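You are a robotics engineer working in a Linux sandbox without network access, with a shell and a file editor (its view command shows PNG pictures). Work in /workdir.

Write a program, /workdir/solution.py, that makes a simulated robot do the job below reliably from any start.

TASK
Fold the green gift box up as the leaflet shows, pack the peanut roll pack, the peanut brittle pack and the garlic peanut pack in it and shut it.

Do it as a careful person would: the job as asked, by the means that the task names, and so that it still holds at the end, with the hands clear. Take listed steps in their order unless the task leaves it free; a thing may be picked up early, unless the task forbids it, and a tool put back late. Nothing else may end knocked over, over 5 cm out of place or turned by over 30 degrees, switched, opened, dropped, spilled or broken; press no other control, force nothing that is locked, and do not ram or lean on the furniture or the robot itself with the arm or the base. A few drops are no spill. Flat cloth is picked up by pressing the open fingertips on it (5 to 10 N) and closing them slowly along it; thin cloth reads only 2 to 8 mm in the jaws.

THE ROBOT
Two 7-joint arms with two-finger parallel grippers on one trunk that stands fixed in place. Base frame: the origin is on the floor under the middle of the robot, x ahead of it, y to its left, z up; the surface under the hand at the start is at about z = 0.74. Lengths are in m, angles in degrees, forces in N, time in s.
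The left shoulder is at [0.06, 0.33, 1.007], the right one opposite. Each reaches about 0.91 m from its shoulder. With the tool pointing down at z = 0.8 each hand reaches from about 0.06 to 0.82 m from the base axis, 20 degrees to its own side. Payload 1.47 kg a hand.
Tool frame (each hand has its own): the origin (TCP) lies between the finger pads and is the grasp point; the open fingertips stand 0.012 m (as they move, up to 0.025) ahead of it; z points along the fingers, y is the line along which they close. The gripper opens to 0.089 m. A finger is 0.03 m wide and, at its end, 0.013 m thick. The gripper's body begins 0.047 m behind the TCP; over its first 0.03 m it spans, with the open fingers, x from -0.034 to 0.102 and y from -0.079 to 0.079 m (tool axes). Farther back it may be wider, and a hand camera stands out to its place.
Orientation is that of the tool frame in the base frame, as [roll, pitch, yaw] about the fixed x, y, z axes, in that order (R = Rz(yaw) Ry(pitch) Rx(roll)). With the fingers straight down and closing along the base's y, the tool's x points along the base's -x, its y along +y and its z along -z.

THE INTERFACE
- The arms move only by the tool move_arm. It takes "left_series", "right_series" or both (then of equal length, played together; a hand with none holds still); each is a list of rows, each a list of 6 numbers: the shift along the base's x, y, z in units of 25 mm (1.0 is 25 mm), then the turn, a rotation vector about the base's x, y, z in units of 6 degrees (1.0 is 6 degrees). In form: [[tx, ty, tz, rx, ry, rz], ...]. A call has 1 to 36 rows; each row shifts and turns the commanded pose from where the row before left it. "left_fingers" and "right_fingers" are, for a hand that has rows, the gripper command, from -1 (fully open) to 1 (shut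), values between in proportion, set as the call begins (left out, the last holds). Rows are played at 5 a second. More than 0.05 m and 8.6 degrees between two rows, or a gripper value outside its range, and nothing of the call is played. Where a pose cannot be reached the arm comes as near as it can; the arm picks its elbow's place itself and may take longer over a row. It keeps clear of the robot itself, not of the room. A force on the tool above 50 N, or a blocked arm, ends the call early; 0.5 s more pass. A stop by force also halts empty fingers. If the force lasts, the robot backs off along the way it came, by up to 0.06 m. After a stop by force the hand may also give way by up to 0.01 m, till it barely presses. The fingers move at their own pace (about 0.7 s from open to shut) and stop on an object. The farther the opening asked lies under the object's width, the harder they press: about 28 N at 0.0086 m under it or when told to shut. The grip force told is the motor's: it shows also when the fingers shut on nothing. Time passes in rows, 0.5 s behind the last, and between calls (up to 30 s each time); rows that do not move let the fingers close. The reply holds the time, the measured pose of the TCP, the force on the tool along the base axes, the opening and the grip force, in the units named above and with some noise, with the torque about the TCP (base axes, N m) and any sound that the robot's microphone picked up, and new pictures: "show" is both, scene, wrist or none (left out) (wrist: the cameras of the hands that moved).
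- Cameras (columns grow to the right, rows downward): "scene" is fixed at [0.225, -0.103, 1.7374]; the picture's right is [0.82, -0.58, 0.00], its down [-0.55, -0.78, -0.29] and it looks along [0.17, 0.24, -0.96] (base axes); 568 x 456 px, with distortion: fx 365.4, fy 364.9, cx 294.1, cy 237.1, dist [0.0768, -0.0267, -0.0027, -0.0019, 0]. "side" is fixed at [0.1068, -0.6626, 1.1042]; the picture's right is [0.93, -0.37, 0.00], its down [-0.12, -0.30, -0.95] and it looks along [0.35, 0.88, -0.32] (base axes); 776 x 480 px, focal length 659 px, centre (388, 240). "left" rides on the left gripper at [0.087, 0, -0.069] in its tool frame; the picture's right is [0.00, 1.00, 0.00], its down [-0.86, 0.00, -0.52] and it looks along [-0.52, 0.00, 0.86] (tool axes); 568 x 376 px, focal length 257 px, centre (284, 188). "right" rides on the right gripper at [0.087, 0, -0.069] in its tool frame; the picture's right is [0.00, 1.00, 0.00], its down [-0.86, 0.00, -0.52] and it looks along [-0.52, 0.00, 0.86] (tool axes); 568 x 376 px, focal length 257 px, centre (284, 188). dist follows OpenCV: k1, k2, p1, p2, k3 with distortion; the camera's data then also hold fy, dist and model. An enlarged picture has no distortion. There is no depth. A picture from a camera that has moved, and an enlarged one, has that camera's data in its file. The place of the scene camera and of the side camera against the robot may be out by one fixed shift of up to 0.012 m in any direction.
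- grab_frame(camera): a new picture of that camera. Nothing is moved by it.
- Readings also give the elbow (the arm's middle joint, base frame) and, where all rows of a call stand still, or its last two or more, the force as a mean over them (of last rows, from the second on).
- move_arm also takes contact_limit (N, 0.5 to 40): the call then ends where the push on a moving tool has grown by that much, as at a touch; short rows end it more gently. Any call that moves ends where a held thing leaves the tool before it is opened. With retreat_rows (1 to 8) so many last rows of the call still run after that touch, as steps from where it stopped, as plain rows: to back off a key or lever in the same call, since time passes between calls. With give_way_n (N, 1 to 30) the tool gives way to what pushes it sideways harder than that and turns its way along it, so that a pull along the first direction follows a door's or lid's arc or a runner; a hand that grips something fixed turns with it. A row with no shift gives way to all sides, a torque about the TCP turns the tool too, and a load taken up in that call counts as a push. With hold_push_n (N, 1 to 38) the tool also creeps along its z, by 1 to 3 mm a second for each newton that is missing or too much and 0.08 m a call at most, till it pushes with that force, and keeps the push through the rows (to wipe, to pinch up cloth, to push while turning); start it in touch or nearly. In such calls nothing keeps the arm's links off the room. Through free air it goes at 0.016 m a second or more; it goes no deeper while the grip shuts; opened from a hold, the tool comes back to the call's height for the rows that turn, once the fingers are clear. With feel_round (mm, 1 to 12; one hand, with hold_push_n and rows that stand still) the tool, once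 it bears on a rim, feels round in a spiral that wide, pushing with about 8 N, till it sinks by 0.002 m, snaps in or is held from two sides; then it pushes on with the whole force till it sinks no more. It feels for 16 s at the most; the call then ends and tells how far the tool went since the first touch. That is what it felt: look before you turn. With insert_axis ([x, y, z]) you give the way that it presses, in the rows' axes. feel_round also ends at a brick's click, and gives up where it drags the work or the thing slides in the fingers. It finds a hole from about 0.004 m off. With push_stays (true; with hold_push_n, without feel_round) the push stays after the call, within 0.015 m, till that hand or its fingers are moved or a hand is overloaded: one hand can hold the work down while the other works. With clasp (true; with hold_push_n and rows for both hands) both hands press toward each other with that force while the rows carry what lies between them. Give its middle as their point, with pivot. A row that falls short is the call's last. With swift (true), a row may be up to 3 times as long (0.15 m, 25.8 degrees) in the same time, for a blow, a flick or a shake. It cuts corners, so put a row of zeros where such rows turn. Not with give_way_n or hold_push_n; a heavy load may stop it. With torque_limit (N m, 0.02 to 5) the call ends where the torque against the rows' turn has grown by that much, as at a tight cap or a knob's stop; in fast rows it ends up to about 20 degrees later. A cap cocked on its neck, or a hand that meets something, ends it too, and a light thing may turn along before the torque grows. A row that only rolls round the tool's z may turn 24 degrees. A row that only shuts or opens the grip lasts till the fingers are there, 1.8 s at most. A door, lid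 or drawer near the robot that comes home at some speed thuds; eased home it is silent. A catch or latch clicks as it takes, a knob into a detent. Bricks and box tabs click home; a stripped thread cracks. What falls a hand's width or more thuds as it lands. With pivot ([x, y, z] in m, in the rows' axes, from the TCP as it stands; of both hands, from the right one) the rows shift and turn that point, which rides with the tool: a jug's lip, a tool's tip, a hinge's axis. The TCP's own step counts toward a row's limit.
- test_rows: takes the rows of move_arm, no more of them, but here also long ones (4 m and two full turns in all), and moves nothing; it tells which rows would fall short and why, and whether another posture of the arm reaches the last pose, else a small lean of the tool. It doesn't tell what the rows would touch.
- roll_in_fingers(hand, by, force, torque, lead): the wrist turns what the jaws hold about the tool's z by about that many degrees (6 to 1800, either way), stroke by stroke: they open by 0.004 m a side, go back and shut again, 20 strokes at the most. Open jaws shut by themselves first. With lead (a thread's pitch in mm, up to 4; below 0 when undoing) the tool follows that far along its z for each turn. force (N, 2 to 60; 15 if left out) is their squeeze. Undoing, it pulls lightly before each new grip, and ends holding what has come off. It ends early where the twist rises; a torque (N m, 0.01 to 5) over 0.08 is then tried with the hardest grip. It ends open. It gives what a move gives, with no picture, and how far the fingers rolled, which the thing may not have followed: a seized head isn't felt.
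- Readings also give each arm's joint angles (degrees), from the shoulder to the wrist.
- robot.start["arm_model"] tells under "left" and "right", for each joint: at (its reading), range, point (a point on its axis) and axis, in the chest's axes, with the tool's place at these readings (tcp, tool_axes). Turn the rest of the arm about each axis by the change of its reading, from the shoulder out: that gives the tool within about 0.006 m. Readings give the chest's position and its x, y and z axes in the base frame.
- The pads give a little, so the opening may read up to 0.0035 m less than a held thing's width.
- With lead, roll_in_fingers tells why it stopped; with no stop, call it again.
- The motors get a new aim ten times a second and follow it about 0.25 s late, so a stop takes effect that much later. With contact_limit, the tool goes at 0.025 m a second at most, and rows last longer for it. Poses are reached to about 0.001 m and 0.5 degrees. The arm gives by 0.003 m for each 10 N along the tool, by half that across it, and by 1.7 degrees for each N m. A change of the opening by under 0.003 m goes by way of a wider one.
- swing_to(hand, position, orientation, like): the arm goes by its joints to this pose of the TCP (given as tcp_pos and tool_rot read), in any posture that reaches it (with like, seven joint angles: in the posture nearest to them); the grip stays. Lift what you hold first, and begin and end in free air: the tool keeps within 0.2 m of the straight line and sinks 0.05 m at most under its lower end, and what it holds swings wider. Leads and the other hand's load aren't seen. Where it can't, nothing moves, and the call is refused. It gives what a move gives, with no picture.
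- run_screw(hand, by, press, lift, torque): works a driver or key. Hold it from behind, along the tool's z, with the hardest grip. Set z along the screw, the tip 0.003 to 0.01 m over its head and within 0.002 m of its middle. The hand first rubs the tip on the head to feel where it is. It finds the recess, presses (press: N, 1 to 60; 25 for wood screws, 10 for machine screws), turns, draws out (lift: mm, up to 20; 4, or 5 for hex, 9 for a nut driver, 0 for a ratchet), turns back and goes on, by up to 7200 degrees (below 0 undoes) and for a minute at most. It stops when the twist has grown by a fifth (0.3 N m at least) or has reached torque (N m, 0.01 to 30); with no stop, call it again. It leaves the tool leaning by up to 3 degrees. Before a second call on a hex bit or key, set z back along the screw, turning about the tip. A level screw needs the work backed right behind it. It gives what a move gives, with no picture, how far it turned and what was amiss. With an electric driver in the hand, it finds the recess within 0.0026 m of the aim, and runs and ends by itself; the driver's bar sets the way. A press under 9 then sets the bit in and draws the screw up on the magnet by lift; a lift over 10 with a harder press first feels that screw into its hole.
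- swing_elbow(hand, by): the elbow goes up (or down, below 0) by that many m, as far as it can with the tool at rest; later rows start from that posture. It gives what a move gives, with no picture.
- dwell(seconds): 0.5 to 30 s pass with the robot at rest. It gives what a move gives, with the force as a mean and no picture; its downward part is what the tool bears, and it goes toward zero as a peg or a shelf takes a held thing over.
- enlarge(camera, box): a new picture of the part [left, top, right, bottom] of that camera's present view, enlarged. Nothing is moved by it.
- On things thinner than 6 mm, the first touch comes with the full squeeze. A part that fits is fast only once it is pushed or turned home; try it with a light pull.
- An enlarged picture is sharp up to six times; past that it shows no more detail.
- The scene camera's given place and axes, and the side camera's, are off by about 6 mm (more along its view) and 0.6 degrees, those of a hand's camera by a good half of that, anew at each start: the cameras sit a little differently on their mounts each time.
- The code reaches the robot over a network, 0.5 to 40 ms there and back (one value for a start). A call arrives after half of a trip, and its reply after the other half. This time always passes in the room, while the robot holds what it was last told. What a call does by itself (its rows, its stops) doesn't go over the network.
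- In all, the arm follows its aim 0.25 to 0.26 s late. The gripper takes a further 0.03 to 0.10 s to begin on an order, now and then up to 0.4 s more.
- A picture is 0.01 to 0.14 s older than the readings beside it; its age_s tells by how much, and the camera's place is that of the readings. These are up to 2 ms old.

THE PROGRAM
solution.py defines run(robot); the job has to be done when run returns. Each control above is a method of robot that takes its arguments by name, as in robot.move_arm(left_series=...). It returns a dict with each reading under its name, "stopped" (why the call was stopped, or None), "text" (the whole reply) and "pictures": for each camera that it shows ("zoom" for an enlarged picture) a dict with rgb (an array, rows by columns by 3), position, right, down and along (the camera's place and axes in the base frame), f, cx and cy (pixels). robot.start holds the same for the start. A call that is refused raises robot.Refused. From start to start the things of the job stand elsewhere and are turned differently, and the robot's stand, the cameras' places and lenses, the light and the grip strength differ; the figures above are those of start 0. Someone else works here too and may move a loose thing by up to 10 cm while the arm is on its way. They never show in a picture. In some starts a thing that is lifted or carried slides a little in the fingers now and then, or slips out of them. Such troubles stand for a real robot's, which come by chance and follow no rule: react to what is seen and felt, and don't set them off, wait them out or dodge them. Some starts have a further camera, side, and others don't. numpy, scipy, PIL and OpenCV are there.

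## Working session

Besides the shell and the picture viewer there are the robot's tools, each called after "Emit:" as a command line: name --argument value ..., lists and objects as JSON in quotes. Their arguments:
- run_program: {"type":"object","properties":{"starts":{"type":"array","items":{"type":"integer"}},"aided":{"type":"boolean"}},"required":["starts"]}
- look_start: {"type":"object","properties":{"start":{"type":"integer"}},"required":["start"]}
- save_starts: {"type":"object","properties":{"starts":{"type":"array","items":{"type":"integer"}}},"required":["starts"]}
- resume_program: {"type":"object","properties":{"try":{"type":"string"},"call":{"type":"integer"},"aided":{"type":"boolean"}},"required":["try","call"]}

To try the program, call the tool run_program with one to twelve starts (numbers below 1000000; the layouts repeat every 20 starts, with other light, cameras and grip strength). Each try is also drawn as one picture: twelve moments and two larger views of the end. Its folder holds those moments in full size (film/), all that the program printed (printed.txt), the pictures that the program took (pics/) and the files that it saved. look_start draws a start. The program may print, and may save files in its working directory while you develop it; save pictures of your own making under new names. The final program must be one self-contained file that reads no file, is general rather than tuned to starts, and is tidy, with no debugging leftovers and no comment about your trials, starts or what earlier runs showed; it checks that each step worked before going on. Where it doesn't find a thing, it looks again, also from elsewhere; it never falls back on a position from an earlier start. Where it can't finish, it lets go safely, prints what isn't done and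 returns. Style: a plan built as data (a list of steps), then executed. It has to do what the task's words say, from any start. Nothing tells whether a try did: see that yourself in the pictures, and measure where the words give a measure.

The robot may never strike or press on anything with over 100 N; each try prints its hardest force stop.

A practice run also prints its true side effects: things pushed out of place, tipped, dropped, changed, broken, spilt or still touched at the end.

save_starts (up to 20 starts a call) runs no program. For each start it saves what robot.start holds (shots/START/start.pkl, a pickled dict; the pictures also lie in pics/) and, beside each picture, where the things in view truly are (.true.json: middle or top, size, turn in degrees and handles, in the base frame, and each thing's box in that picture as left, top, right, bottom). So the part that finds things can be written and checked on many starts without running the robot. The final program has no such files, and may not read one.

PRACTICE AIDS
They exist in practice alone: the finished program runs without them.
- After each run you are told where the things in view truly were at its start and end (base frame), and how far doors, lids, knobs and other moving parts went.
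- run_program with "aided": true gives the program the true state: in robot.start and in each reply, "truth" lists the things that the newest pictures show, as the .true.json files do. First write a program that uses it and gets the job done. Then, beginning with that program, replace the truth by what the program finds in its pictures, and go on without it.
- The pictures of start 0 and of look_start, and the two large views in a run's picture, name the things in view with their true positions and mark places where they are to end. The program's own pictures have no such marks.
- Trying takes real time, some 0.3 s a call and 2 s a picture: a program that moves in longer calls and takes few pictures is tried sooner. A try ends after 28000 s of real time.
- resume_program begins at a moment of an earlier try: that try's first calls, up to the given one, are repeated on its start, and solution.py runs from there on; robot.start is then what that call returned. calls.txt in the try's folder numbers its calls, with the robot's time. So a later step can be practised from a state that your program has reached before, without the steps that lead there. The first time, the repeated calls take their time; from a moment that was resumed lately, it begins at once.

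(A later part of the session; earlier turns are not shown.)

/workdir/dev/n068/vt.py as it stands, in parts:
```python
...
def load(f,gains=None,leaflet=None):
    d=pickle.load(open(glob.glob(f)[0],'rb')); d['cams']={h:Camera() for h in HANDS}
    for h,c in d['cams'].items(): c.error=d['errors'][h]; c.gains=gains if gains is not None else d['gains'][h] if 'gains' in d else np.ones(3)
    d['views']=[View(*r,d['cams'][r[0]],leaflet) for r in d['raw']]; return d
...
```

```bash
cd /workdir; sed -n 1,330p dev/n/folds.py
```

```text
# ---------------------------------------------------------------- holding

INNER_CORNER = (0.015, 0.013, 0.02)
EAR_IN = 60
LOOK_FROM = {'left': 60, 'right': -150}


def aside(rig, hand):
    """Where a hand waits while the other one works over the box."""
    return rig.local(Pose(vec(rig.frame[0] - 0.03, rig.frame[1] - 0.29 * SIGN[hand], HIGH), LOOK_FROM[hand]))


def press_down(rig, hand, pose, opening, beside=None, beside_opening=0):
    """Sets the open fingertips on the card and presses it to the table."""
    rig.hover({hand: pose, **(beside or {})}, {hand: opening, **dict.fromkeys(beside or {}, beside_opening)})
    rig.ease_wrist(hand)
    rig.move({hand: shifted(pose, 0, 0, -0.0045)}, step=0.004, rest=2)
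    force = rig.force(hand)[2]
    if not 4 < force < 30:
        raise Halt('the holding hand does not bear on the card')
    if force > 12:
        rig.move({hand: shifted(pose, 0, 0, -0.0045 * 10 / force)})


def on_floor(hand, x=0.042, lean=20):
    return sided(hand, (x, 0.002, 0), 180, (lean, 0), (-0.015, 0, reach_of_tips(0.05)))


def hold_flap(rig, beside):
    press_down(rig, 'right', Pose((0.203, 0, 0), 0, (15, 0), (0.015, 0, reach_of_tips(0.07))), 0.07, beside)


def let_up(rig, hand):
    rig.move({hand: shifted(rig.present(hand), 0, 0, 0.012)}, step=0.004, trim=True)
    rig.withdraw(hand)


class Edge(namedtuple('Edge', 'hand crease out length room camera', defaults=(0.012, 180))):
    """An edge of the flat card: `length` from its crease in the direction `out`; a finger lands `room` outside it."""

    def pose(self, r, z, lean=-2):
        out = vec(cos(self.out), sin(self.out))
        return Pose((*(self.crease + r * out), z), self.out + self.camera, lean * out,
                    (-0.015 * cos(self.camera), 0, TIP[2]))

    def inside(self, depth, z=-0.001):
        return self.pose(self.length - depth, z)


FRONT_EDGE = Edge('right', (0.028, -0.0535), -90, 0.0565)
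FRONT_FOOT = Edge('right', (0.028, -0.0535), -90, 0.0008, 0.028)
TUCK_EDGE = Edge('left', (0.028, 0.215), 90, 0.0515)
SIDE_FOOT = Edge('left', (-0.0933, 0), 180, 0.0008, 0.095, 0)
FLAP_EDGE = {hand: Edge(hand, (s * 0.155, 0), 90 - s * 90, 0.056) for hand, s in SIGN.items()}
CLASPS = [(TUCK_EDGE, FRONT_EDGE), tuple(FLAP_EDGE.values())] + [
    tuple(Edge(hand, (s * 0.091, y), 90 - s * 90, 0.0495) for hand, s in SIGN.items()) for y in (0.076, -0.076)]


def clasp(rig, edges, force):
    """Sets a fingertip on the table at each of two opposite edges and squeezes the card between them.

    Returns how deep the fingers are sent and the height at which each of them bears on the table.
    """
    rig.hover({e.hand: e.inside(-e.room, 0) for e in edges}, {e.hand: 0 for e in edges}, over=0.03)
    for e in edges:
        rig.ease_wrist(e.hand)
    if rig.move({e.hand: e.inside(-e.room, 0.004) for e in edges}, step=0.005, trim=True, contact_limit=6):
        raise Halt(IN_THE_WAY)
    floor = {e.hand: -0.001 for e in edges}
    for _ in range(6):
        rig.move({e.hand: e.inside(-e.room, floor[e.hand]) for e in edges}, step=0.003, rest=3)
        loose = [hand for hand in floor if rig.force(hand)[2] < 1.0]
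        if not loose:
            break
        floor.update({hand: floor[hand] - 0.001 for hand in loose})
    if loose or max(rig.force(hand)[2] for hand in floor) > 14:
        raise Halt(IN_THE_WAY)
    if any(e.room > 0.02 for e in edges):
        rig.move({e.hand: [e.pose(e.length + 0.003 + k * (e.room - 0.003), floor[e.hand] + 0.002, lean)
                           if e.room > 0.02 else e.inside(0, floor[e.hand]) for k, lean in ((0.9, 6), (0.4, 6), (0, 0))]
                  for e in edges}, step=0.005)
    depth = 0.0003 * force
    for enough in (0.9, 0.9, 0.9, 0.8, 0.65):
        rig.move({e.hand: e.inside(depth, floor[e.hand]) for e in edges}, step=0.003, rest=3)
        felt = np.mean([rig.force(e.hand)[:2] @ vec(cos(e.out), sin(e.out)) for e in edges])
        if felt > enough * force:
            return depth, floor
        depth += min(0.003, (force - felt) * 0.00045)
    raise Halt('the card is not between the fingers')


def carry_flat(rig, edges, way):
    depth, floor = clasp(rig, edges, 9)
    rig.move({e.hand: sliding(rig.frame, way, e.inside(depth, floor[e.hand])) for e in edges}, step=0.012, spin=4)
    rig.frame = way[-1]
    rig.move({e.hand: [e.inside(-0.002, floor[e.hand]), e.inside(-0.008, 0.003)] for e in edges}, step=0.004)


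def front_pinch(box):
    angle, height = box['front'], 0.036 if box['left top'] > 60 else 0.026
    return Pose((0.03, -0.0535 - height * cos(angle), 0.001 + height * sin(angle)), 180 + np.radians(90 - angle) * 10,
                (20, angle - 90))


def carry_by_wall(rig, box, way):
    pose = front_pinch(box)
    above = backed(pose, 0.05)
    rig.hover({'right': above, 'left': aside(rig, 'left')}, {'right': 0.04}, over=0)
    rig.move({'right': pose}, step=0.01)
    rig.grip(right=0)
    rig.move({'right': sliding(rig.frame, way, pose)}, step=0.012, spin=4)
    rig.frame = way[-1]
    rig.grip(right=0.03)
    rig.move({'right': above}, step=0.012)


def sliding(frame, way, pose):
    """The poses, all given in `frame`, that a hand goes through as the box slides with it along the way."""
    path = []
    for x, y, yaw in way:
        shift, axes = about_z(-frame[2]) @ vec(x - frame[0], y - frame[1], 0), about_z(yaw - frame[2])
        path.append(Pose(shift + axes @ np.asarray(pose.point, float), pose.az + yaw - frame[2],
                         axes[:2, :2] @ np.asarray(pose.lean, float), pose.tip))
    return path


# ---------------------------------------------------------------- folding

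def lift_edge(rig, edge, stop):
    """Bends a flat panel up: friction takes its edge along while the card is squeezed against the other hand."""
    depth, floor = clasp(rig, (edge, stop), 14)

    def arc(angles, radius):
        return [edge.pose(radius * cos(a), radius * sin(a) + floor[edge.hand]) for a in angles]

    rig.move({edge.hand: arc((5, 10, 20, 30), edge.length - depth)}, step=0.006)
    rig.move({edge.hand: arc((40, 50, 60), edge.length - min(depth, 0.0045)),
              stop.hand: stop.inside(depth / 2, floor[stop.hand])}, step=0.004)
    rig.move({edge.hand: arc([58], edge.length + 0.004) + arc([48], edge.length + 0.018),
              stop.hand: stop.inside(0, floor[stop.hand])}, step=0.005)


def push_over(rig, edge, top):
    """Pushes a panel that already stands off the table on to the angle `top`, so that it stays up."""
    length, low = edge.length, edge.length - 0.014
    rig.move({edge.hand: [edge.pose(length + 0.018, 0.045, 0), edge.pose(length + 0.018, 0.011, 6)]}, step=0.015)
    path = [edge.pose(length * cos(a), min(length * sin(a) - 0.013, low), 6) for a in (30, 45, 60, 75)]
    path += [edge.pose(low * cos(a) + 0.001 * sin(a), low * sin(a) - 0.001 * cos(a), 0)
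             for a in (90, 105, 120, 135, 147, 158) if a <= top]
    rig.move({edge.hand: path}, step=0.006)
    rig.move({edge.hand: path[-2:3:-1] + [edge.pose(0.036, 0.042, 0)]}, step=0.01)


def fold_up(rig, edge, stop, angle, top):
    if angle < 15:
        lift_edge(rig, edge, stop)
    else:
        rig.hover({edge.hand: edge.pose(edge.length + 0.018, 0.045, 0), stop.hand: stop.inside(-stop.room, 0)},
                  dict.fromkeys(HANDS, 0), over=0.002)
        rig.move({stop.hand: stop.inside(0)}, step=0.004)
    if top:
        push_over(rig, edge, top)
    rig.move({edge.hand: shifted(rig.present(edge.hand), 0.01 * cos(edge.out), 0.01 * sin(edge.out), 0.01),
              stop.hand: stop.inside(-stop.room, 0.003)}, step=0.008)


def raise_front(job):
    fold_up(job.rig, FRONT_EDGE, TUCK_EDGE, job.box['front'], 158)
    job.box['front'] = 76


def raise_tuck(job):
    """Stands the tuck flap up as a handle for the lid and the back wall."""
    fold_up(job.rig, TUCK_EDGE, FRONT_FOOT, job.box['tuck'], 120)
    job.box['tuck'] = 58


def swing_back(job):
    rig, start = job.rig, job.box['back']

    def handle(angle):
        return Pose((-0.045, 0.0535 + 0.162 * cos(angle), 0.001 + 0.162 * sin(angle)), 0,
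                    (0, -max(0, angle - 117)), (0, 0, 0.0364))

    rig.hover({'left': handle(start), 'right': aside(rig, 'right')}, {'left': FULL_OPENING}, over=0.04)
    rig.move({'left': handle(start)}, step=0.015)
    rig.grip(left=0)
    hold_flap(rig, None)
    job.peek('swing')
    rig.move({'left': [handle(a) for a in (10, 20, 30, 45, 60, 75, 90, 105, 117, 130) if a > start]}, step=0.012)
    job.peek('swing')
    rig.move({'left': [handle(a) for a in (117, 105, 90, 75)]}, step=0.015)
    rig.grip(left=0.07)
    rig.withdraw('left', height=0.25)
    let_up(rig, 'right')
    job.box.update(back=60, tuck=7)


def press_back(job):
    """Takes the back wall far past upright from behind, so that it stays up."""
    rig, start = job.rig, job.box['back'] - 8

    def behind(radius, angle):
        return touching((-0.04, 0.0535 + radius * cos(angle), 0.001 + radius * sin(angle)),
                        (0, sin(angle), -cos(angle)), 90, (-12, 0))

    first = shifted(behind(0.19, start), 0, 0.025, 0)
    hold_flap(rig, {'left': at_height(first, 0.25)})
    high = [behind(0.19, a) for a in (45, 65, 80, 95, 110, 122) if a > start] + [behind(0.14, 125), behind(0.09, 128)]
    rig.move({'left': [first] + high + [behind(0.047, 130)]}, step=0.015)
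    rig.move({'left': [behind(0.047, a) for a in (140, 150, 158)]}, step=0.005)
    rig.move({'left': [behind(0.047, 145), behind(0.047, 130)] + high[:-7:-1] + [behind(0.19, 66),
                      at_height(behind(0.19, 64), 0.25)]}, step=0.02)
    let_up(rig, 'right')
    job.box['back'] = 76


def ear_pose(hand, end, wall, angle):
    """The finger against the ear of the back (end = 1) or front (end = -1) wall."""
    s = SIGN[hand]
    along, inward = vec(0, end * cos(wall), sin(wall)), vec(0, -end * sin(wall), cos(wall))
    point = vec(s * 0.091, end * 0.0535, 0) + 0.008 * along + 0.037 * (cos(angle) * vec(s, 0, 0) + sin(angle) * inward)
    az, lean = (-90, (30, -4)) if hand == 'right' else (90, (-30, -12))
    if end > 0:
        az, lean = -90 - 25 * s, (s * 45, np.interp(angle, [30, 100, 130], [15, 0, -10]))
    point[2] = 0.002 + 0.002 * sin(angle) - np.min(TIP_CORNERS @ attitude(az, lean)[2])
    return touching(point, sin(angle) * vec(s, 0, 0) - cos(angle) * inward, az, lean)


def fold_ears(job, hand):
    rig, s = job.rig, SIGN[hand]
    press_down(rig, OTHER[hand], on_floor(OTHER[hand]), 0.05, {hand: sided(hand, (0.2, 0.03, 0.13), -115, (30, 0))})
    for end, wall in ((1, 'back'), (-1, 'front')):
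        name = f'{hand} {wall} ear'
        if job.box[name] >= EAR_IN:
            continue
        pose = partial(ear_pose, hand, end, job.box[wall] + 4)
        outside = shifted(pose(0), s * 0.006, end * 0.022, 0.002)
        turned = [Pose((-0.19, -0.06, 0.11), az, (-20, -5)) for az in (-65, 90) if outside.az == 90]
        rig.move({hand: turned + [backed(outside, 0.085), backed(outside, 0.03)]}, trim=True)
        rig.move({hand: [outside] + [pose(a) for a in (0, 15, 30, 45, 60, 80, 100, 115, 130, 140, 150)]}, step=0.01)
        rig.move({hand: [pose(a) for a in (135, 120, 100, 80, 60)] + [backed(pose(60), 0.09)]}, step=0.015)
        job.box[name] = 75
        job.peek('ear')
    let_up(rig, OTHER[hand])


def lift_flap(job, hand):
    """Stands the inner wall of a side up as a handle for the outer wall."""
    stop = SIDE_FOOT if hand == 'right' and job.box['left outer'] > 20 else FLAP_EDGE[OTHER[hand]]
    fold_up(job.rig, FLAP_EDGE[hand], stop, job.box[hand + ' inner'], 105)
    job.box[hand + ' inner'] = 50


def on_inner_wall(hand, angle, out=0.0):
    """The jaws on the upright inner wall, while the outer wall stands at that angle."""
    return sided(hand, (0.0933 + 0.0618 * cos(angle) + out, -0.018, 0.029 + 0.0618 * sin(angle)), 90)


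def raise_side(job, hand):
    """Takes the inner wall in the jaws and draws the outer wall upright by it."""
    rig, box, holder = job.rig, job.box, OTHER[hand]
    start = box[hand + ' outer']
    around = on_inner_wall(hand, start, 0.028 * cos(start + box[hand + ' top'] + box[hand + ' inner']))
    floor = on_floor(holder, 0.03, 12) if box[holder + ' outer'] > 20 else on_floor(holder)
    press_down(rig, holder, floor, 0.05, {hand: shifted(around, 0, 0, 0.035)}, 0.07)
    rig.move({hand: around}, step=0.012)
    rig.move({hand: on_inner_wall(hand, start)}, step=0.006, grip={hand: 0.02})
    for opening in (0.01, 0.0045, 0):
        rig.grip(**{hand: opening})
    job.peek('handle')
    rig.move({hand: [on_inner_wall(hand, a) for a in range(15, 91, 15) if a > start]}, step=0.008)
    job.peek('stood')
    rig.move({hand: [on_inner_wall(hand, a) for a in (75, 60, 48)]}, step=0.012)
    rig.grip(**{hand: 0.05})
    rig.move({hand: shifted(on_inner_wall(hand, 48), 0, 0, 0.045)}, step=0.015)
    let_up(rig, holder)
    box.update({hand + ' outer': 46, hand + ' inner': 35})


def side_pose(hand, angle, radius, lean):
    point = (0.0933 + radius * cos(angle), -0.015, 0.001 + radius * sin(angle))
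    return sided(hand, point, -90, (lean, -8), INNER_CORNER)


def standing_up(hand):
    """Under the outer wall and up with it; the hand leans far enough for the inner wall to pass its body."""
    return [side_pose(hand, angle, radius, 42) for angle, radius in
            ((15, 0.095), (30, 0.05), (45, 0.046), (60, 0.046), (75, 0.047), (89, 0.048))]


def on_ears(opening, x, z):
    return Pose((x, 0, z), 180, (0, 0), between_tips(opening))


def press_tabs(job, hand):
    """Presses on the wall's top with the palm, while the fingers keep the inner wall over the slots."""
    rig, heard = job.rig, job.rig.clicks

    def astride(z, y=0.028):
        return sided(hand, (0.0912, y, z), -90, (0, -40))

    for attempt, y in enumerate((0.028, 0.028, 0.018)):
        height = 0.011
        if attempt:
            rig.move({hand: astride(0.022, y)}, step=0.002, grip={hand: 0.008})
            rig.grip(**{hand: 0})
            job.peek('roll squeezed')
            rig.grip(**{hand: 0.0044})
        rig.move({hand: astride(height, y)}, step=0.002)
        rig.grip(**{hand: 0.0044})
        while rig.clicks < heard + 2 and height > -0.012:
            spare = 44 - np.linalg.norm(rig.force(hand))
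            job.peek('press')
            if spare < 2:
                break
            height -= min(0.008, spare * 0.0003)
            rig.move({hand: astride(height, y)}, step=0.002, rest=2)
        job.peek('pressed' if rig.clicks >= heard + 2 else 'roll stuck')
        rig.move({hand: astride(0.024, y)}, step=0.004, trim=True)
        if rig.clicks >= heard + 2:
            break
    return rig.clicks > heard


def roll_side(job, hand):
    """Stands the outer wall up, rolls the inner wall over the ears and presses its tabs home with the palm."""
    rig, s = job.rig, SIGN[hand]
    ready = standing_up(hand)[0]
    if hand == 'right':
```

```bash
cd /workdir; sed -n 330,650p dev/n/folds.py
```

```text
    if hand == 'right':
        rig.hover({'left': on_ears(FULL_OPENING, -0.098, 0.058), hand: ready}, {'left': FULL_OPENING, hand: 0})
        rig.move({'left': on_ears(FULL_OPENING, -0.098, 0.0545)}, step=0.003, rest=2)
        if rig.force('left')[2] < 3:
            raise Halt('the fingers do not bear on the ears')
    else:
        wall = Pose((0.091, -0.012, 0.03), -90, (0, -12))
        rig.hover({'right': wall, hand: ready}, {'right': 0.035, hand: 0}, over=0.04)
        rig.move({'right': wall}, step=0.012)
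        rig.grip(right=0.002)
    rig.move({hand: standing_up(hand)}, step=0.008)
    job.peek('stood')
    if hand == 'right':
        # The fingers on the far ears drag them inward, and with them the front and back wall upright.
        rig.move({'left': on_ears(FULL_OPENING, -0.092, 0.0545)}, step=0.003)
        for opening, z in ((0.081, 0.0535), (0.073, 0.052), (0.064, 0.0505), (0.055, 0.0495)):
            rig.move({'left': on_ears(opening, -0.092, z)}, grip={'left': opening})
    job.peek('upright')
    rig.move({hand: [side_pose(hand, *way) for way in ((85, 0.055, 40), (87, 0.078, 25), (102, 0.084, 10))]},
             step=0.006)
    job.peek('atop')
    inner_tip = (0, 0.0265, reach_of_tips(0.045))
    rig.move({hand: [sided(hand, (x, y, z), -90, lean, inner_tip) for x, y, z, lean in (
        (0.068, 0, 0.08, (5, -8)), (0.06, 0.01, 0.074, (5, -20)), (0.055, 0.025, 0.068, (3, -32)),
        (0.052, 0.028, 0.052, (0, -40)), (0.05, 0.028, 0.038, (0, -40)), (0.049, 0.028, 0.03, (0, -40)))]},
        step=0.005, spin=4, grip={hand: 0.045})
    job.peek('over')
    for opening in (0.03, 0.02, 0.0075):
        rig.move({hand: sided(hand, (0.095, 0.028, 0.028), -90, (0, -40), (0, -opening / 2, reach_of_tips(opening)))},
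                 step=0.003, grip={hand: opening}, rest=1)
    job.peek('pinched')
    clicked = press_tabs(job, hand)
    rig.grip(**{hand: 0.025})
    rig.move({hand: sided(hand, (0.091, -0.01, 0.085), -90, (0, -35))}, step=0.012)
    if hand == 'right':
        let_up(rig, 'left')
    else:
        rig.grip(right=0.03)
        rig.withdraw('right')
    if clicked:
        job.box.update({'front': 87, 'back': 86, hand + ' outer': 90, hand + ' top': 87, hand + ' inner': 93,
                        hand + ' front ear': 89, hand + ' back ear': 89})
    else:
        job.box.update({hand + ' outer': 55, hand + ' top': 45, hand + ' inner': 60})


# ---------------------------------------------------------------- packing

PACK_LEAN = 8
GRIP_ABOVE_FOOT = 0.007
SEATS = {'roll': -0.044, 'brittle': 0.02, 'garlic': 0.047}


def grip_on(size, foot, az):
    return Pose((foot[0], foot[1], foot[2] + GRIP_ABOVE_FOOT), az, (PACK_LEAN * cos(az), PACK_LEAN * sin(az)),
                between_tips(size[1]))


def check_held(rig, name, size):
    if not size[1] - 0.006 < rig.opening('right') < size[1] + 0.006:
        raise Halt(f'the {name} pack is not between the fingers')


def slide_clear(rig, top):
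    """Slides the pack whose top is there away from whatever one of the fingertips has come down on."""
    rig.move({'right': shifted(rig.present('right'), 0, 0, -0.002)}, rest=3)
    across = rig.tool('right')[1][:, 1]
    blocked = np.sign(np.cross(across, (0, 0, 1)) @ rig.reply['right_torque'])
    shut = top._replace(tip=TIP)
    rig.move({'right': shifted(top, 0, 0, 0.025)}, step=0.01)
    rig.move({'right': shifted(shut, 0, 0, 0.008)}, step=0.004, grip={'right': 0}, trim=True)
    if rig.move({'right': shifted(shut, 0, 0, -0.004)}, step=0.003, contact_limit=3):
        away = -0.025 * blocked * about_z(-rig.frame[2]) @ across
        rig.move({'right': shifted(rig.present('right'), *away[:2], 0)}, step=0.004, hold_push_n=4, trim=True)
    rig.trail.clear()


def pick_pack(job, name):
    """Looks at the pack again from just above it, till it is still where it was last seen, and takes it."""
    rig, pack = job.rig, job.search_for(name)
    for _ in range(4):
        pose = min((grip_on(pack.size, pack.foot, pack.yaw + k) for k in (0, 180)),
                   key=lambda pose: strain('right', pose, np.array([WORLD]))[0])
        rig.hover({'right': rig.local(pose)}, {'right': pack.size[1] + 0.02}, over=0.06)
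        before, pack = pack, find_pack(job.view('right'), name) or job.search_for(name)
        if np.linalg.norm(pack.foot - before.foot) < 0.008 and abs(wrap(2 * (pack.yaw - before.yaw))) < 20:
            break
    else:
        raise Halt(f'the {name} pack does not stay in its place')
    pose = rig.local(grip_on(pack.size, pack.foot, pose.az + wrap(2 * (pack.yaw - pose.az)) / 2))
    rig.move({'right': shifted(pose, 0, 0, 0.04)}, step=0.01)
    if rig.move({'right': pose}, step=0.005, contact_limit=5) and rig.measured('right', pose.tip)[2] > 0.017:
        slide_clear(rig, pose._replace(point=pose.point + vec(0, 0, pack.size[2] - GRIP_ABOVE_FOOT)))
        raise Halt(f'the fingers do not pass round the {name} pack')
    rig.grip(right=pack.size[1] - 0.01)
    check_held(rig, name, pack.size)
    rig.move({'right': [shifted(pose, 0, 0, 0.02), at_height(pose, 0.1)]}, step=0.015, rest=2)
    job.peek('lifted')
    return pack.size


def stow_pack(job, name):
    rig, x = job.rig, SEATS[name]
    rig.move({'left': aside(rig, 'left')})
    size = pick_pack(job, name)
    job.handled.add(name)
    # Beside a side wall the hand leans away from it, so that its knuckles pass over the wall.
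    seat = grip_on(size, (x, 0.003, CARD + 0.08 * abs(x)), -90)._replace(lean=(-230 * x, -PACK_LEAN))
    try:
        for pose in (shifted(seat, 0.11 - x, -0.04, 0.09), shifted(seat, 0, -0.012, 0.085), shifted(seat, 0, 0, 0.068)):
            check_held(rig, name, size)
            rig.move({'right': pose}, step=0.025, spin=6, trim=True)
        job.peek('above')
        check_held(rig, name, size)
    except Halt:
        if rig.opening('right') < size[1] - 0.006:
            rig.trail.clear()
        raise
    # The pack goes against the back wall, to leave a gap for the tuck flap.
    down_and_back = [shifted(seat, 0, 0, 0.008), shifted(seat, 0, 0.009, 0.005)]
    if not rig.move({'right': down_and_back}, step=0.005, contact_limit=4):
        rig.move({'right': shifted(seat, 0, 0.008, -0.001)}, step=0.002, contact_limit=3)
    job.peek('seated')
    if rig.measured('right')[2] > seat.point[2] + 0.03:
        raise Halt(f'the {name} pack does not go down into the box')
    rig.grip(right=size[1] + 0.004)
    rig.trail.clear()
    rig.move({'right': backed(rig.present('right'), 0.075)}, step=0.01)


def close_up(job):
    """Pushes the first two packs together, so that the third finds room inside the reach of the lid's wings."""
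    rig = job.rig
    start, end = (Pose((x, 0.008, 0.008), -90, (lean, -PACK_LEAN)) for x, lean in ((0.06, -8), (0.02, 0)))
    rig.hover({'right': shifted(start, 0, -0.01, 0.06), 'left': aside(rig, 'left')}, {'right': 0}, over=0)
    if rig.move({'right': start}, step=0.005, contact_limit=4):
        raise Halt('the fingers do not get down beside the packs')
    rig.move({'right': end}, step=0.004, contact_limit=4)
    job.peek('closed up')
    rig.move({'right': [shifted(end, 0.006, 0, 0), backed(shifted(end, 0.006, 0, 0), 0.075)]}, step=0.012)
    job.closed_up = True


# ---------------------------------------------------------------- shutting

LID_LENGTH, TUCK_LENGTH = 0.1046, 0.0515


def lid_crease(box):
    return vec(0, 0.0535 + 0.057 * cos(box['back']), 0.001 + 0.057 * sin(box['back']))


def flap_point(crease, angle, fold, along):
    """A point of the tuck flap, which is folded by `fold` on a lid that stands at `angle` to the table."""
    return crease + LID_LENGTH * vec(0, -cos(angle), sin(angle)) + along * vec(0, -cos(angle - fold), sin(angle - fold))


def fold_wing(job, hand):
    """One hand holds the lid upright from above; the other keeps a wing far past square till its crease has set."""
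    rig, s, holder = job.rig, SIGN[hand], OTHER[hand]
    crease = lid_crease(job.box)

    def wing(angle):
        point = crease + vec(s * (0.085 + 0.037 * cos(angle)), -0.037 * sin(angle), 0.06)
        return touching(point, (s * sin(angle), cos(angle), 0), -90,
                        (s * 45, np.interp(angle, [20, 100, 150], [15, -10, -30])))

    grip = sided(holder, crease + vec(0.03, 0, 0.088), 180, (20, 0))
    start = max(0, job.box[hand + ' wing'] - 25)
    ready = shifted(wing(start), s * 0.06, 0.03, 0.01)
    rig.hover({holder: shifted(grip, 0, 0.012, 0.065), hand: ready}, {holder: 0.08, hand: 0}, height=0.25, over=0.005)
    rig.move({holder: shifted(grip, 0, 0.006, 0.005)}, step=0.012)
    rig.move({holder: grip}, step=0.004, grip={holder: 0.03})
    rig.grip(**{holder: 0})
    sweep = [wing(a) for a in (0, 20, 40, 60, 80, 100, 115, 130, 140, 150) if a >= start]
    rig.move({hand: [shifted(wing(start), s * 0.01, 0.02, 0)] + sweep}, step=0.008)
    rig.call('dwell', seconds=np.interp(start, [0, 50], [14, 7]))
    job.peek('wing')
    rig.move({hand: [wing(a) for a in (135, 120, 100, 80, 60)] + [shifted(wing(60), s * 0.06, -0.01, 0.03)]},
             step=0.015)
    rig.grip(**{holder: 0.05})
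    rig.withdraw(holder, height=0.25)
    job.box[hand + ' wing'] = 87


def on_tuck(box, lean, tilt, r=0.022):
    """The jaws on the tuck flap, while the lid is tilted back by `tilt`; the wrist leans away from the other arm."""
    crease = lid_crease(box) + vec(-0.04, LID_LENGTH * sin(tilt), LID_LENGTH * cos(tilt))
    axes = turn([lean, 0, 0]) @ attitude(180, (-12, 0))
    return Pose(crease + r * vec(0, -sin(lean), cos(lean)), *az_and_lean(axes))


RIGHT_WALL = Pose((0.091, -0.02, 0.034), -90, (0, -20))
OFF_RIGHT_WALL = [backed(RIGHT_WALL, 0.05), shifted(backed(RIGHT_WALL, 0.07), 0.1, 0, 0.05)]


def fold_tuck(job):
    """Takes the flap in the jaws and turns it past square, partly by tilting the lid back."""
    rig, box = job.rig, job.box
    tilt = 90 - box['back'] - box['lid']
    lean = max(0, box['tuck'] - tilt)
    pose = partial(on_tuck, box)
    rig.hover({'left': pose(lean, tilt, 0.075), 'right': backed(RIGHT_WALL, 0.05)}, {'left': 0.06, 'right': 0.035},
              height=0.26, over=0.005)
    rig.move({'left': pose(lean, tilt), 'right': RIGHT_WALL}, step=0.012)
    rig.grip(left=0, right=0.002)
    turning_over = [pose(lean + k * (72 - lean), tilt + min(1, 1.5 * k) * (62 - tilt)) for k in np.linspace(0.2, 1, 5)]
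    rig.move({'left': turning_over}, step=0.01, spin=5, exact=False)
    # A push along the tilted lid sets the back wall upright.
    rig.move({'left': on_tuck({'back': 93}, 68, 62)}, step=0.003, exact=False)
    job.peek('tuck turned')
    box['back'] = 90
    rig.move({'left': [pose(52, 40), pose(46, 22)]}, step=0.012, spin=5)
    rig.grip(left=0.04, right=0.03)
    rig.move({'left': pose(46, 22, 0.085), 'right': backed(RIGHT_WALL, 0.05)}, step=0.015)
    box.update(tuck=68, lid=-20)


def behind_lid(crease, angle, radius, opening, lean=0):
    """The rear fingertip's inner edge on the outside of the lid, which stands at that angle to the table."""
    point = crease + vec(-0.02, 0.001 * sin(angle) - radius * cos(angle), 0.001 * cos(angle) + radius * sin(angle))
    return Pose(point, 180, (0, -lean), (0, opening / 2, reach_of_tips(opening)))


def on_flap(crease, angle, fold, opening, lean):
    """The front fingertip's inner edge on the tuck flap."""
    point = flap_point(crease, angle, fold, 0.034) + vec(-0.02, 0, 0.008 * max(sin(angle - fold + lean), 0))
    return Pose(point, 180, (0, -lean), (0, -opening / 2, reach_of_tips(opening)))


def shut_lid(job):
    """The jaws straddle the lid's top edge: one finger drives the lid while the other keeps the flap folded in."""
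    rig, box = job.rig, job.box
    start, fold, crease = 180 - box['back'] - box['lid'], min(box['tuck'], 80), lid_crease(box)

    def astride(angle, lean, fold):
        return behind_lid(crease, angle, LID_LENGTH - 0.04 * sin(fold - angle - lean) / sin(fold), 0.04, lean)

    # Lid and flap give way together; the hand leans back, so that its rear finger gets behind the lid early.
    catch = [on_flap(crease, start - 17 * k, fold + k * (92 - fold), 0.05, lean)
             for k, lean in ((0, -4), (0.35, -10), (0.7, -14), (1, -14))]
    rig.hover({'left': shifted(catch[0], 0, 0.004, 0.02)._replace(lean=(0, 0)), 'right': OFF_RIGHT_WALL[0]},
              {'left': 0.05, 'right': 0.035}, height=0.24, over=0.005)
    rig.move({'right': RIGHT_WALL}, step=0.012)
    rig.grip(right=0.002)
    rig.move({'left': catch}, step=0.006)
    job.peek('lid caught')
    angles = zip(np.linspace(start - 25, 76, 3), (102, 113, 120))
    rig.move({'left': [astride(angle, -14, fold) for angle, fold in angles]}, step=0.005, grip={'left': 0.04})
    job.peek('lid held')
    rig.grip(right=0.03)
    rig.move({'right': OFF_RIGHT_WALL}, step=0.02)
    rig.trail.clear()
    # From here on the hand turns with the lid: a finger that slid on the card would push the box away.
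    for part in (((66, -5, 120), (56, 5, 120), (45, 16, 120)), ((35, 25, 120), (28, 25, 116)), ((21, 22, 109),)):
        if rig.move({'left': [astride(*way) for way in part]}, step=0.005, spin=4, contact_limit=6):
            raise Halt('a wing or the flap does not go into the box')
        job.peek('lid on')
    for opening, lean in ((0.05, 12), (0.062, 6), (0.074, 3)):
        rig.move({'left': behind_lid(crease, 18, 0.066, opening, lean)}, step=0.004, grip={'left': opening})
    job.peek('lid open jaws')
    press_home(job, behind_lid(crease, 0, 0.072, 0.074))


def press_home(job, pose):
    """Presses the lid down to its stop and holds it there till its crease has set."""
    rig = job.rig
    job.box.update({'lid': 94, 'tuck': 85, 'left wing': 90, 'right wing': 90})
    for _ in range(2):
        rig.move({'left': shifted(pose, 0, 0, -0.009)}, step=0.003, contact_limit=5)
        job.peek('lid home')
        job.lid_home = rig.measured('left', pose.tip)[2] < pose.point[2] + 0.002
        if job.lid_home:
            rig.call('dwell', seconds=30)
            break
    rig.move({'left': shifted(rig.present('left'), 0, 0, 0.05)}, step=0.004)
    rig.trail.clear()
    job.peek('lid let go')
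    if not job.lid_home:
        raise Halt('the lid stops too high')


def open_lid(job):
    """Holds a front corner down and pushes a half-shut lid back by its flap's edge, far enough for it to stay."""
    rig, box = job.rig, job.box
    start = 180 - box['back'] - box['lid']

    def at_edge(angle, gap=0.0):
        edge = flap_point(lid_crease(box), angle, box['tuck'], TUCK_LENGTH)
        return Pose(edge + vec(0.025, -0.013 - gap, -0.017), 180, (-14, 0))

    corner = touching((0.082, -0.061, 0.057), (0, 0, 1), -90, (50, 0))
    rig.hover({'left': at_edge(start, 0.014), 'right': shifted(corner, 0.06, 0, 0)}, {'left': 0, 'right': 0},
              height=0.24, over=0.04)
    rig.move({'right': shifted(corner, 0, 0, 0.006)}, step=0.012, trim=True)
    rig.move({'right': shifted(corner, 0, 0, -0.0035)}, step=0.003, rest=2)
    job.peek('lid corner')
    if rig.force('right')[2] < 2:
        raise Halt('the holding hand does not bear on the box')
    rig.move({'left': [at_edge(start, 0.014)] + [at_edge(a) for a in np.linspace(start, 152, 9)]}, step=0.008)
    rig.call('dwell', seconds=5)
    job.peek('lid thrown back')
    back_off = [at_edge(a) for a in (135, 115, 100)] + [at_edge(80, 0.01), shifted(at_edge(80, 0.01), 0, 0, 0.05)]
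    rig.move({'left': back_off}, step=0.012)
    rig.move({'right': [shifted(corner, 0, 0, 0.008), shifted(corner, 0.06, 0, 0.04)]}, step=0.012)
    box.update(lid=-20, tuck=min(box['tuck'], 58))


def press_lid(job):
    pose = Pose((0, -0.03, 0.0585), 180)
    job.rig.hover({'left': pose, 'right': aside(job.rig, 'right')}, {'left': 0}, over=0.035)
    job.rig.move({'left': shifted(pose, 0, 0, 0.008)}, step=0.005, contact_limit=6)
    press_home(job, pose)
```

```bash
cd /workdir; cat dev/n/vt.py dev/n/aid.py dev/n/b.sh; python3 - <<'E'
import pickle
d=pickle.load(open('/workdir/dev/n/surveys.pk','rb'))
print({k:len(v) for k,v in d.items()})
r=next(iter(d.values()))[0]
print(r[0],r[1].keys(),r[2],r[3])
E
nproc
```

```text
# dev: offline vision tests on k*.pk2
import sys,glob,pickle,time,re,numpy as np,cv2
D='/workdir/dev/n/'
exec(''.join(open(D+f).read() for f in ('head.py','rig.py','shape.py','folds.py','place.py','sight.py','job.py')))
np.set_printoptions(precision=2,suppress=True,linewidth=220)
def load(f,gains=None,leaflet=None):
    d=pickle.load(open(glob.glob(f)[0],'rb')); d['cams']={h:Camera() for h in HANDS}
    for h,c in d['cams'].items(): c.error=d['errors'][h]; c.gains=gains if gains is not None else d['gains'][h] if 'gains' in d else np.ones(3)
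    d['views']=[View(*r,d['cams'][r[0]],leaflet) for r in d['raw']]; return d
def draw(v,state,reach=3,k=2):
    im=cv2.resize(np.clip(v.colours,0,255).astype('u1')[...,::-1],None,fx=k,fy=k,interpolation=cv2.INTER_CUBIC)
    for poly in np.split((v.pixels(CORNERS.at(state))+.5)*k-.5,CORNERS.breaks): cv2.polylines(im,[np.round(poly*16).astype('i4')],True,(255,0,255),1,cv2.LINE_AA,4)
    w,o,e,fo=v.outline(state,reach); p=v.pixels(RIM.at(state))[w]
    for a,b,g in zip(e,p,fo): cv2.circle(im,tuple(np.round((((a if g else b)+.5)*k-.5)*16).astype(int).tolist()),20,(0,255,255) if g else (0,0,255),-1,cv2.LINE_AA,4)
    return im
def topview(V,free,step=.0035):
    X,Y=np.meshgrid(np.arange(.9,.12,-step),np.arange(.65,-.55,-step),indexing='ij'); P=np.stack([X,Y,X*0+TABLE],-1); acc=0; n=0
    for v in V:
        px=v.pixels(P); w=sample(v.clear,px)[...,None]*1.; acc=acc+w*np.stack([sample(v.colours[...,k],px) for k in (2,1,0)],-1); n=n+w
    im=(acc/np.maximum(n,1)).astype('u1'); F=ndimage.map_coordinates(free*1.,[(X-.1)/.005,(Y+.6)/.005],order=1)>.5
    im[F^ndimage.binary_erosion(F)]=(255,255,0); return im
def tile(ims,c,out='/workdir/v/m.png'):
    ims=list(ims)+[ims[0]*0]*(-len(ims)%c); cv2.imwrite(out,np.vstack([np.hstack(ims[i:i+c]) for i in range(0,len(ims),c)]))


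# ---- development only: logging against the truth, which the job never sees
import os, pickle, time
START=int(os.getcwd().split('start')[-1]) if 'start' in os.getcwd() else 0
np.set_printoptions(precision=1,suppress=True,linewidth=200)
def tname(n):
    n=n.replace('green gift box ','')
    return {'front wall':'front','back wall':'back','tuck flap':'tuck'}.get(n,n.replace(' outer wall',' outer').replace(' inner wall',' inner').replace(' wall top',' top').replace('lid wing','wing').replace('lid ','') if n!='lid' else n)
def short(k): return ''.join(w[0] for w in k.split()).upper() if ' ' in k else k[0].upper()
class Counted:
    def __init__(s,r): s._r=r; s.n=0; s.start=r.start; s.Refused=r.Refused; s.T={}; s.tn=0; s.t0=time.time()
    def __getattr__(s,k):
        f=getattr(s._r,k)
        def call(**kw):
            s.n+=1; r=f(**kw)
            for t in r.get('truth') or []: s.T[tname(t['name'])]=dict(t,n=s.n)
            if k=='swing_elbow': LOG('   e',s.n,kw['hand'],np.round(s.last[kw['hand']+'_joint angles']),np.round(r[kw['hand']+'_joint angles']))
            if 'left_joint angles' in r: s.last=r
            if k in('move_arm','swing_to'):
                s.tn=s.n
                extra=[l for l in r['text'].split('\n') if not l.startswith(('clock','left_','right_','chest','left joints','right joints','truth')) and 'as much as was asked' not in l and 'stops so far' not in l and 'force on the tool changed' not in l and 'mean' not in l]
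                if extra: LOG('   !!',s.n,' | '.join(extra)[:200])
            return r
        return call
    def fresh(s): return {k:t for k,t in s.T.items() if t['n']>s.tn}
def LOG(*a): print(*a,file=open('log.txt','a'))
def zoom(job,P,half,cam='scene'):
    R=job.rig.robot; c=job.cams[cam]; d=np.array(P)-c['position']; z=d@c['along']
    u=c['cx']+c['f']*(d@c['right'])/z; v=c['cy']+c['f']*(d@c['down'])/z; k=c['f']*half/z; H,W=c['rgb'].shape[:2]
    return R.enlarge(camera=cam,box=[int(max(0,u-k*W/H)),int(max(0,v-k)),int(min(W,u+k*W/H)),int(min(H,v+k))])['pictures']['zoom']
def SAY(*a): pass
PEEK=('halt',); SYNC=False; FIRST=None; STATE=None; LAST=None
_view=Job.view
def view(job,hand):
    rig=job.rig; p=rig.picture(hand); v=View(hand,p,rig.tool(hand),rig.opening(hand),job.cameras[hand],job.leaflet); v.raw=(hand,p,rig.tool(hand),rig.opening(hand)); job.lastview=v
    return v
Job.view=view
_find=find_pack
def find_pack(v,name):
    p=_find(v,name); R=JOB.rig.robot; keep(JOB,'pack_'+name,[v]); t=[t for k,t in R.fresh().items() if name in k and k.endswith('pack')]
    LOG('   pack',R.n,name,None if p is None else '%s %.0f m%.2f h%.2f'%(p.foot[:2]*1000,p.yaw,p.match,p.size[2]),t and (t[0]['centre'],t[0]['yaw'],t[0]['tilt'])); return p
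def keep(job,tag,views,**more):
    R=job.rig.robot
    pickle.dump(dict(raw=[v.raw for v in views],truth=R.fresh(),older=dict(R.T),errors={h:c.error for h,c in job.cameras.items()},gains={h:c.gains for h,c in job.cameras.items()},seen=job.seen,box=dict(job.box),**more),open('k%03d_%s.pk2'%(R.n,tag),'wb'))
def state_line(s): return ' '.join('%s%.0f'%(short(h),a) for h,a in zip(HINGES,s[3:]) if abs(a)>4 and not (h[-3:] in('ear','top','ner','ter') and a>84))
def peek(job,tag,*a):
    rig=job.rig; R=rig.robot
    if tag=='begin':
        job.stepname=a[0]; LOG('#',R.n,a[0],'t=%.0f real=%.0f'%(rig.reply['clock'],time.time()-R.t0))
        pickle.dump({k:getattr(job,k) for k in ('box','seen','room','stowed','closed_up','handled','free')}|dict(leaflet=job.leaflet.__dict__)|dict(cameras={h:c.__dict__ for h,c in job.cameras.items()},frame=rig.frame,room=tuple(job.room)),open('j%03d.pk'%R.n,'wb'))
        if LAST and LAST in a[0]: raise SystemExit
    elif tag=='survey':
        keep(job,tag,a[0],room=tuple(job.room)); t=R.T.get('green gift box'); s=job.seen
        LOG('survey q%.2f'%a[1],np.round(s[:3]*(1000,1000,1)),t and ((s[:2]-t['centre'][:2])*1000,round(wrap(s[2]-t['yaw']),1)))
    elif tag in('look','again'):
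        views,share,s,exp=a; T=R.fresh(); name=''.join(w[:5] for w in job.stepname.replace('the ','').split()[:3]); keep(job,name+('' if tag=='look' else '_again'),views,expected=exp,doubt=job.doubt(),state=s,free=job.free)
        t=T.get('green gift box'); d=about_z(-exp[2])[:2,:2]@(s[:2]-exp[:2])*1000; err=''
        if t: err=' E%s %.0f%s'%(about_z(-s[2])[:2,:2]@(s[:2]-t['centre'][:2])*1000,wrap(2*(s[2]-t['yaw']))/2,' TILT %d'%t['tilt'] if t['tilt'] else '')
        bad=' '.join('%s=%.0f'%(short(h),T[h]['now']) for h,x in zip(HINGES,s[3:]) if h in T and abs(T[h]['now']-x)>(6 if h[-3:] in('ear','top','ner') else 3))
        packs=[(k.split()[-2][0],np.round(about_z(-s[2])@(vec(*t['centre'])-vec(s[0],s[1],TABLE))*1000).astype(int).tolist(),round(wrap(t['yaw']-s[2])%180),t['tilt']) for k,t in T.items() if k.endswith('pack') and np.hypot(t['centre'][0]-s[0],t['centre'][1]-s[1])<.1]
        LOG(' >',R.n,tag,'q%.2f'%share,np.round(s[:3]*(1000,1000,1)),'moved',d,'%.0f'%wrap(s[2]-exp[2]),state_line(s),'|',err,bad,packs or '')
    else:
        LOG('   .',R.n,tag,*(np.round(rig.force(h)).astype(int) for h in HANDS),*(np.round(rig.measured(h)*1000).astype(int) for h in HANDS),*('%.1f'%(1000*rig.opening(h)) for h in HANDS),*([np.round(rig.reply[h+'_joint angles']) for h in HANDS] if tag=='halt' else []))
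        if tag in('lifted','above') and 'packs' in PEEK:
            keep(job,tag,[job.view('right')]); tool=rig.tool('right')
            LOG('     held',[(k.split()[-2],tool[1].T@(vec(*t['centre'])-tool[0])*1000,t['tilt']) for k,t in R.fresh().items() if k.endswith('pack') and np.linalg.norm(vec(*t['centre'])-tool[0])<.05])
        elif tag.startswith(PEEK):
            f=rig.frame
            for cam in job.cams: cv2.imwrite('%s%03d_%s.jpg'%('p' if cam=='scene' else 's',R.n,tag.replace(' ','_')),zoom(job,(f[0]+.02,f[1],TABLE+.07),.17,cam)['rgb'][...,::-1])
            LOG('   =',R.n,' '.join('%s=%.0f'%(short(k),t['now']) for k,t in R.fresh().items() if abs(t.get('now',0))>2.5 and not (k[-3:] in('ear','ner','ter') and 88<t['now']<91)),*[(about_z(-f[2])[:2,:2]@(vec(*t['centre'][:2])-f[:2])*1000,round(wrap(2*(t['yaw']-f[2]))/2)) for k,t in R.fresh().items() if k=='green gift box'])
Job.peek=peek
_init=Job.__init__; _survey=Job.survey; _run=run; _gather=Rig.gather
def init(job,robot):
    global JOB; JOB=job; _init(job,robot); job.stepname='resume'
    job.cams={c:p for c,p in (robot.start.get('pictures') or {}).items() if c in('scene','side')}
def survey(job):
    if STATE is None: return _survey(job)
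    job.cams={'scene':job.rig.robot.grab_frame(camera='scene')['pictures']['scene']}
    try: job.cams['side']=job.rig.robot.grab_frame(camera='side')['pictures']['side']
    except Exception: pass
    d=pickle.load(open(STATE,'rb')); job.rig.frame=d.pop('frame'); [job.cameras[h].__dict__.update(c) for h,c in d.pop('cameras').items()]; job.__dict__.update(d); job.room=Room(*job.room); L=Leaflet.__new__(Leaflet); L.__dict__.update(job.leaflet); job.leaflet=L
def gather(rig,poses):
    _gather(rig,poses)
    for hand,P in poses.items() if SYNC else ():
        point,az,lean,tip=rig._in_base(hand,P); axes=attitude(az,lean)
        rig.call('swing_to',hand=hand,position=(point-axes@tip).tolist(),like=rig.reply[hand+'_joint angles'],orientation=Rotation.from_matrix(axes).as_euler('xyz',degrees=True).tolist()); rig.take_measured(hand)
Job.__init__=init; Job.survey=survey; Rig.gather=gather
def run(robot):
    if FIRST: PLAN[:]=PLAN[[FIRST in s.name for s in PLAN].index(True):]
    try: _run(Counted(robot))
    except SystemExit: pass
    R=JOB.rig.robot; print('END',R.n,'t=%.0f real=%.0f'%(JOB.rig.reply['clock'],time.time()-R.t0))

CYCLES=0; _peek=Job.peek
def SAY(*a):
    if isinstance(a[0],str): LOG('   s',*a)
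def peek2(job,tag,*a):
    _peek(job,tag,*a)
    if tag!='lid on': return
    job.cycle=getattr(job,'cycle',0)+1
    if job.cycle>CYCLES: return
    rig=job.rig
    for k in list(job.attempts):
        if 'lid' in k or 'tuck' in k: job.attempts[k]=0
    rig.retrace()
    if job.cycle==CYCLES and START%2:
        c=lid_crease(job.box); rig.move({'left':shifted(rig.present('left'),0,0,.09)},step=.008,grip={'left':.074})
        rig.move({'left':[behind_lid(c,a,r,.074) for a,r in((105,.16),(105,.09),(80,.07),(60,.07),(40,.07),(19,.066))]},step=.008)
        job.peek('lid spoilt'); press_home(job,behind_lid(c,0,.072,.074))
    raise Halt('cycle')
Job.peek=peek2
#!/bin/bash
# b.sh 'python overrides' : development build
cd /workdir/dev/n; (cat head.py rig.py shape.py folds.py place.py sight.py job.py aid.py; echo "$1") > /workdir/solution.py; cd /workdir; python3 -c "import solution"
{'20': 6, '21': 6, '22': 6, '23': 6, '25': 6, '28': 6, '32': 6, '33': 6, '34': 6, '37': 6, '38': 6, '39': 6, '40': 6, '42': 6, '44': 6, '45': 6, '46': 6, '47': 6, '49': 6, '50': 6, '51': 6, '52': 6, '53': 6, '58': 6, '41': 6, '43': 6, '48': 6, '54': 6, '55': 6, '56': 6, '57': 6, '59': 6, '66': 6, '71': 6, '72': 6, '1000': 6, '1001': 6, '1002': 6, '1003': 6, '1004': 6, '1005': 6, '1006': 6, '1007': 6, '1008': 6, '1009': 6, '1010': 6, '1011': 6}
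left dict_keys(['position', 'right', 'down', 'along', 'f', 'cx', 'cy', 'age_s', 'rgb']) (array([0.42  , 0.3203, 1.0846]), array([[-0.96592436, -0.25881158,  0.00258929],
       [-0.25881865,  0.96592152, -0.00291999],
       [-0.00174533, -0.00349065, -0.99999238]])) 0.0889
2
```

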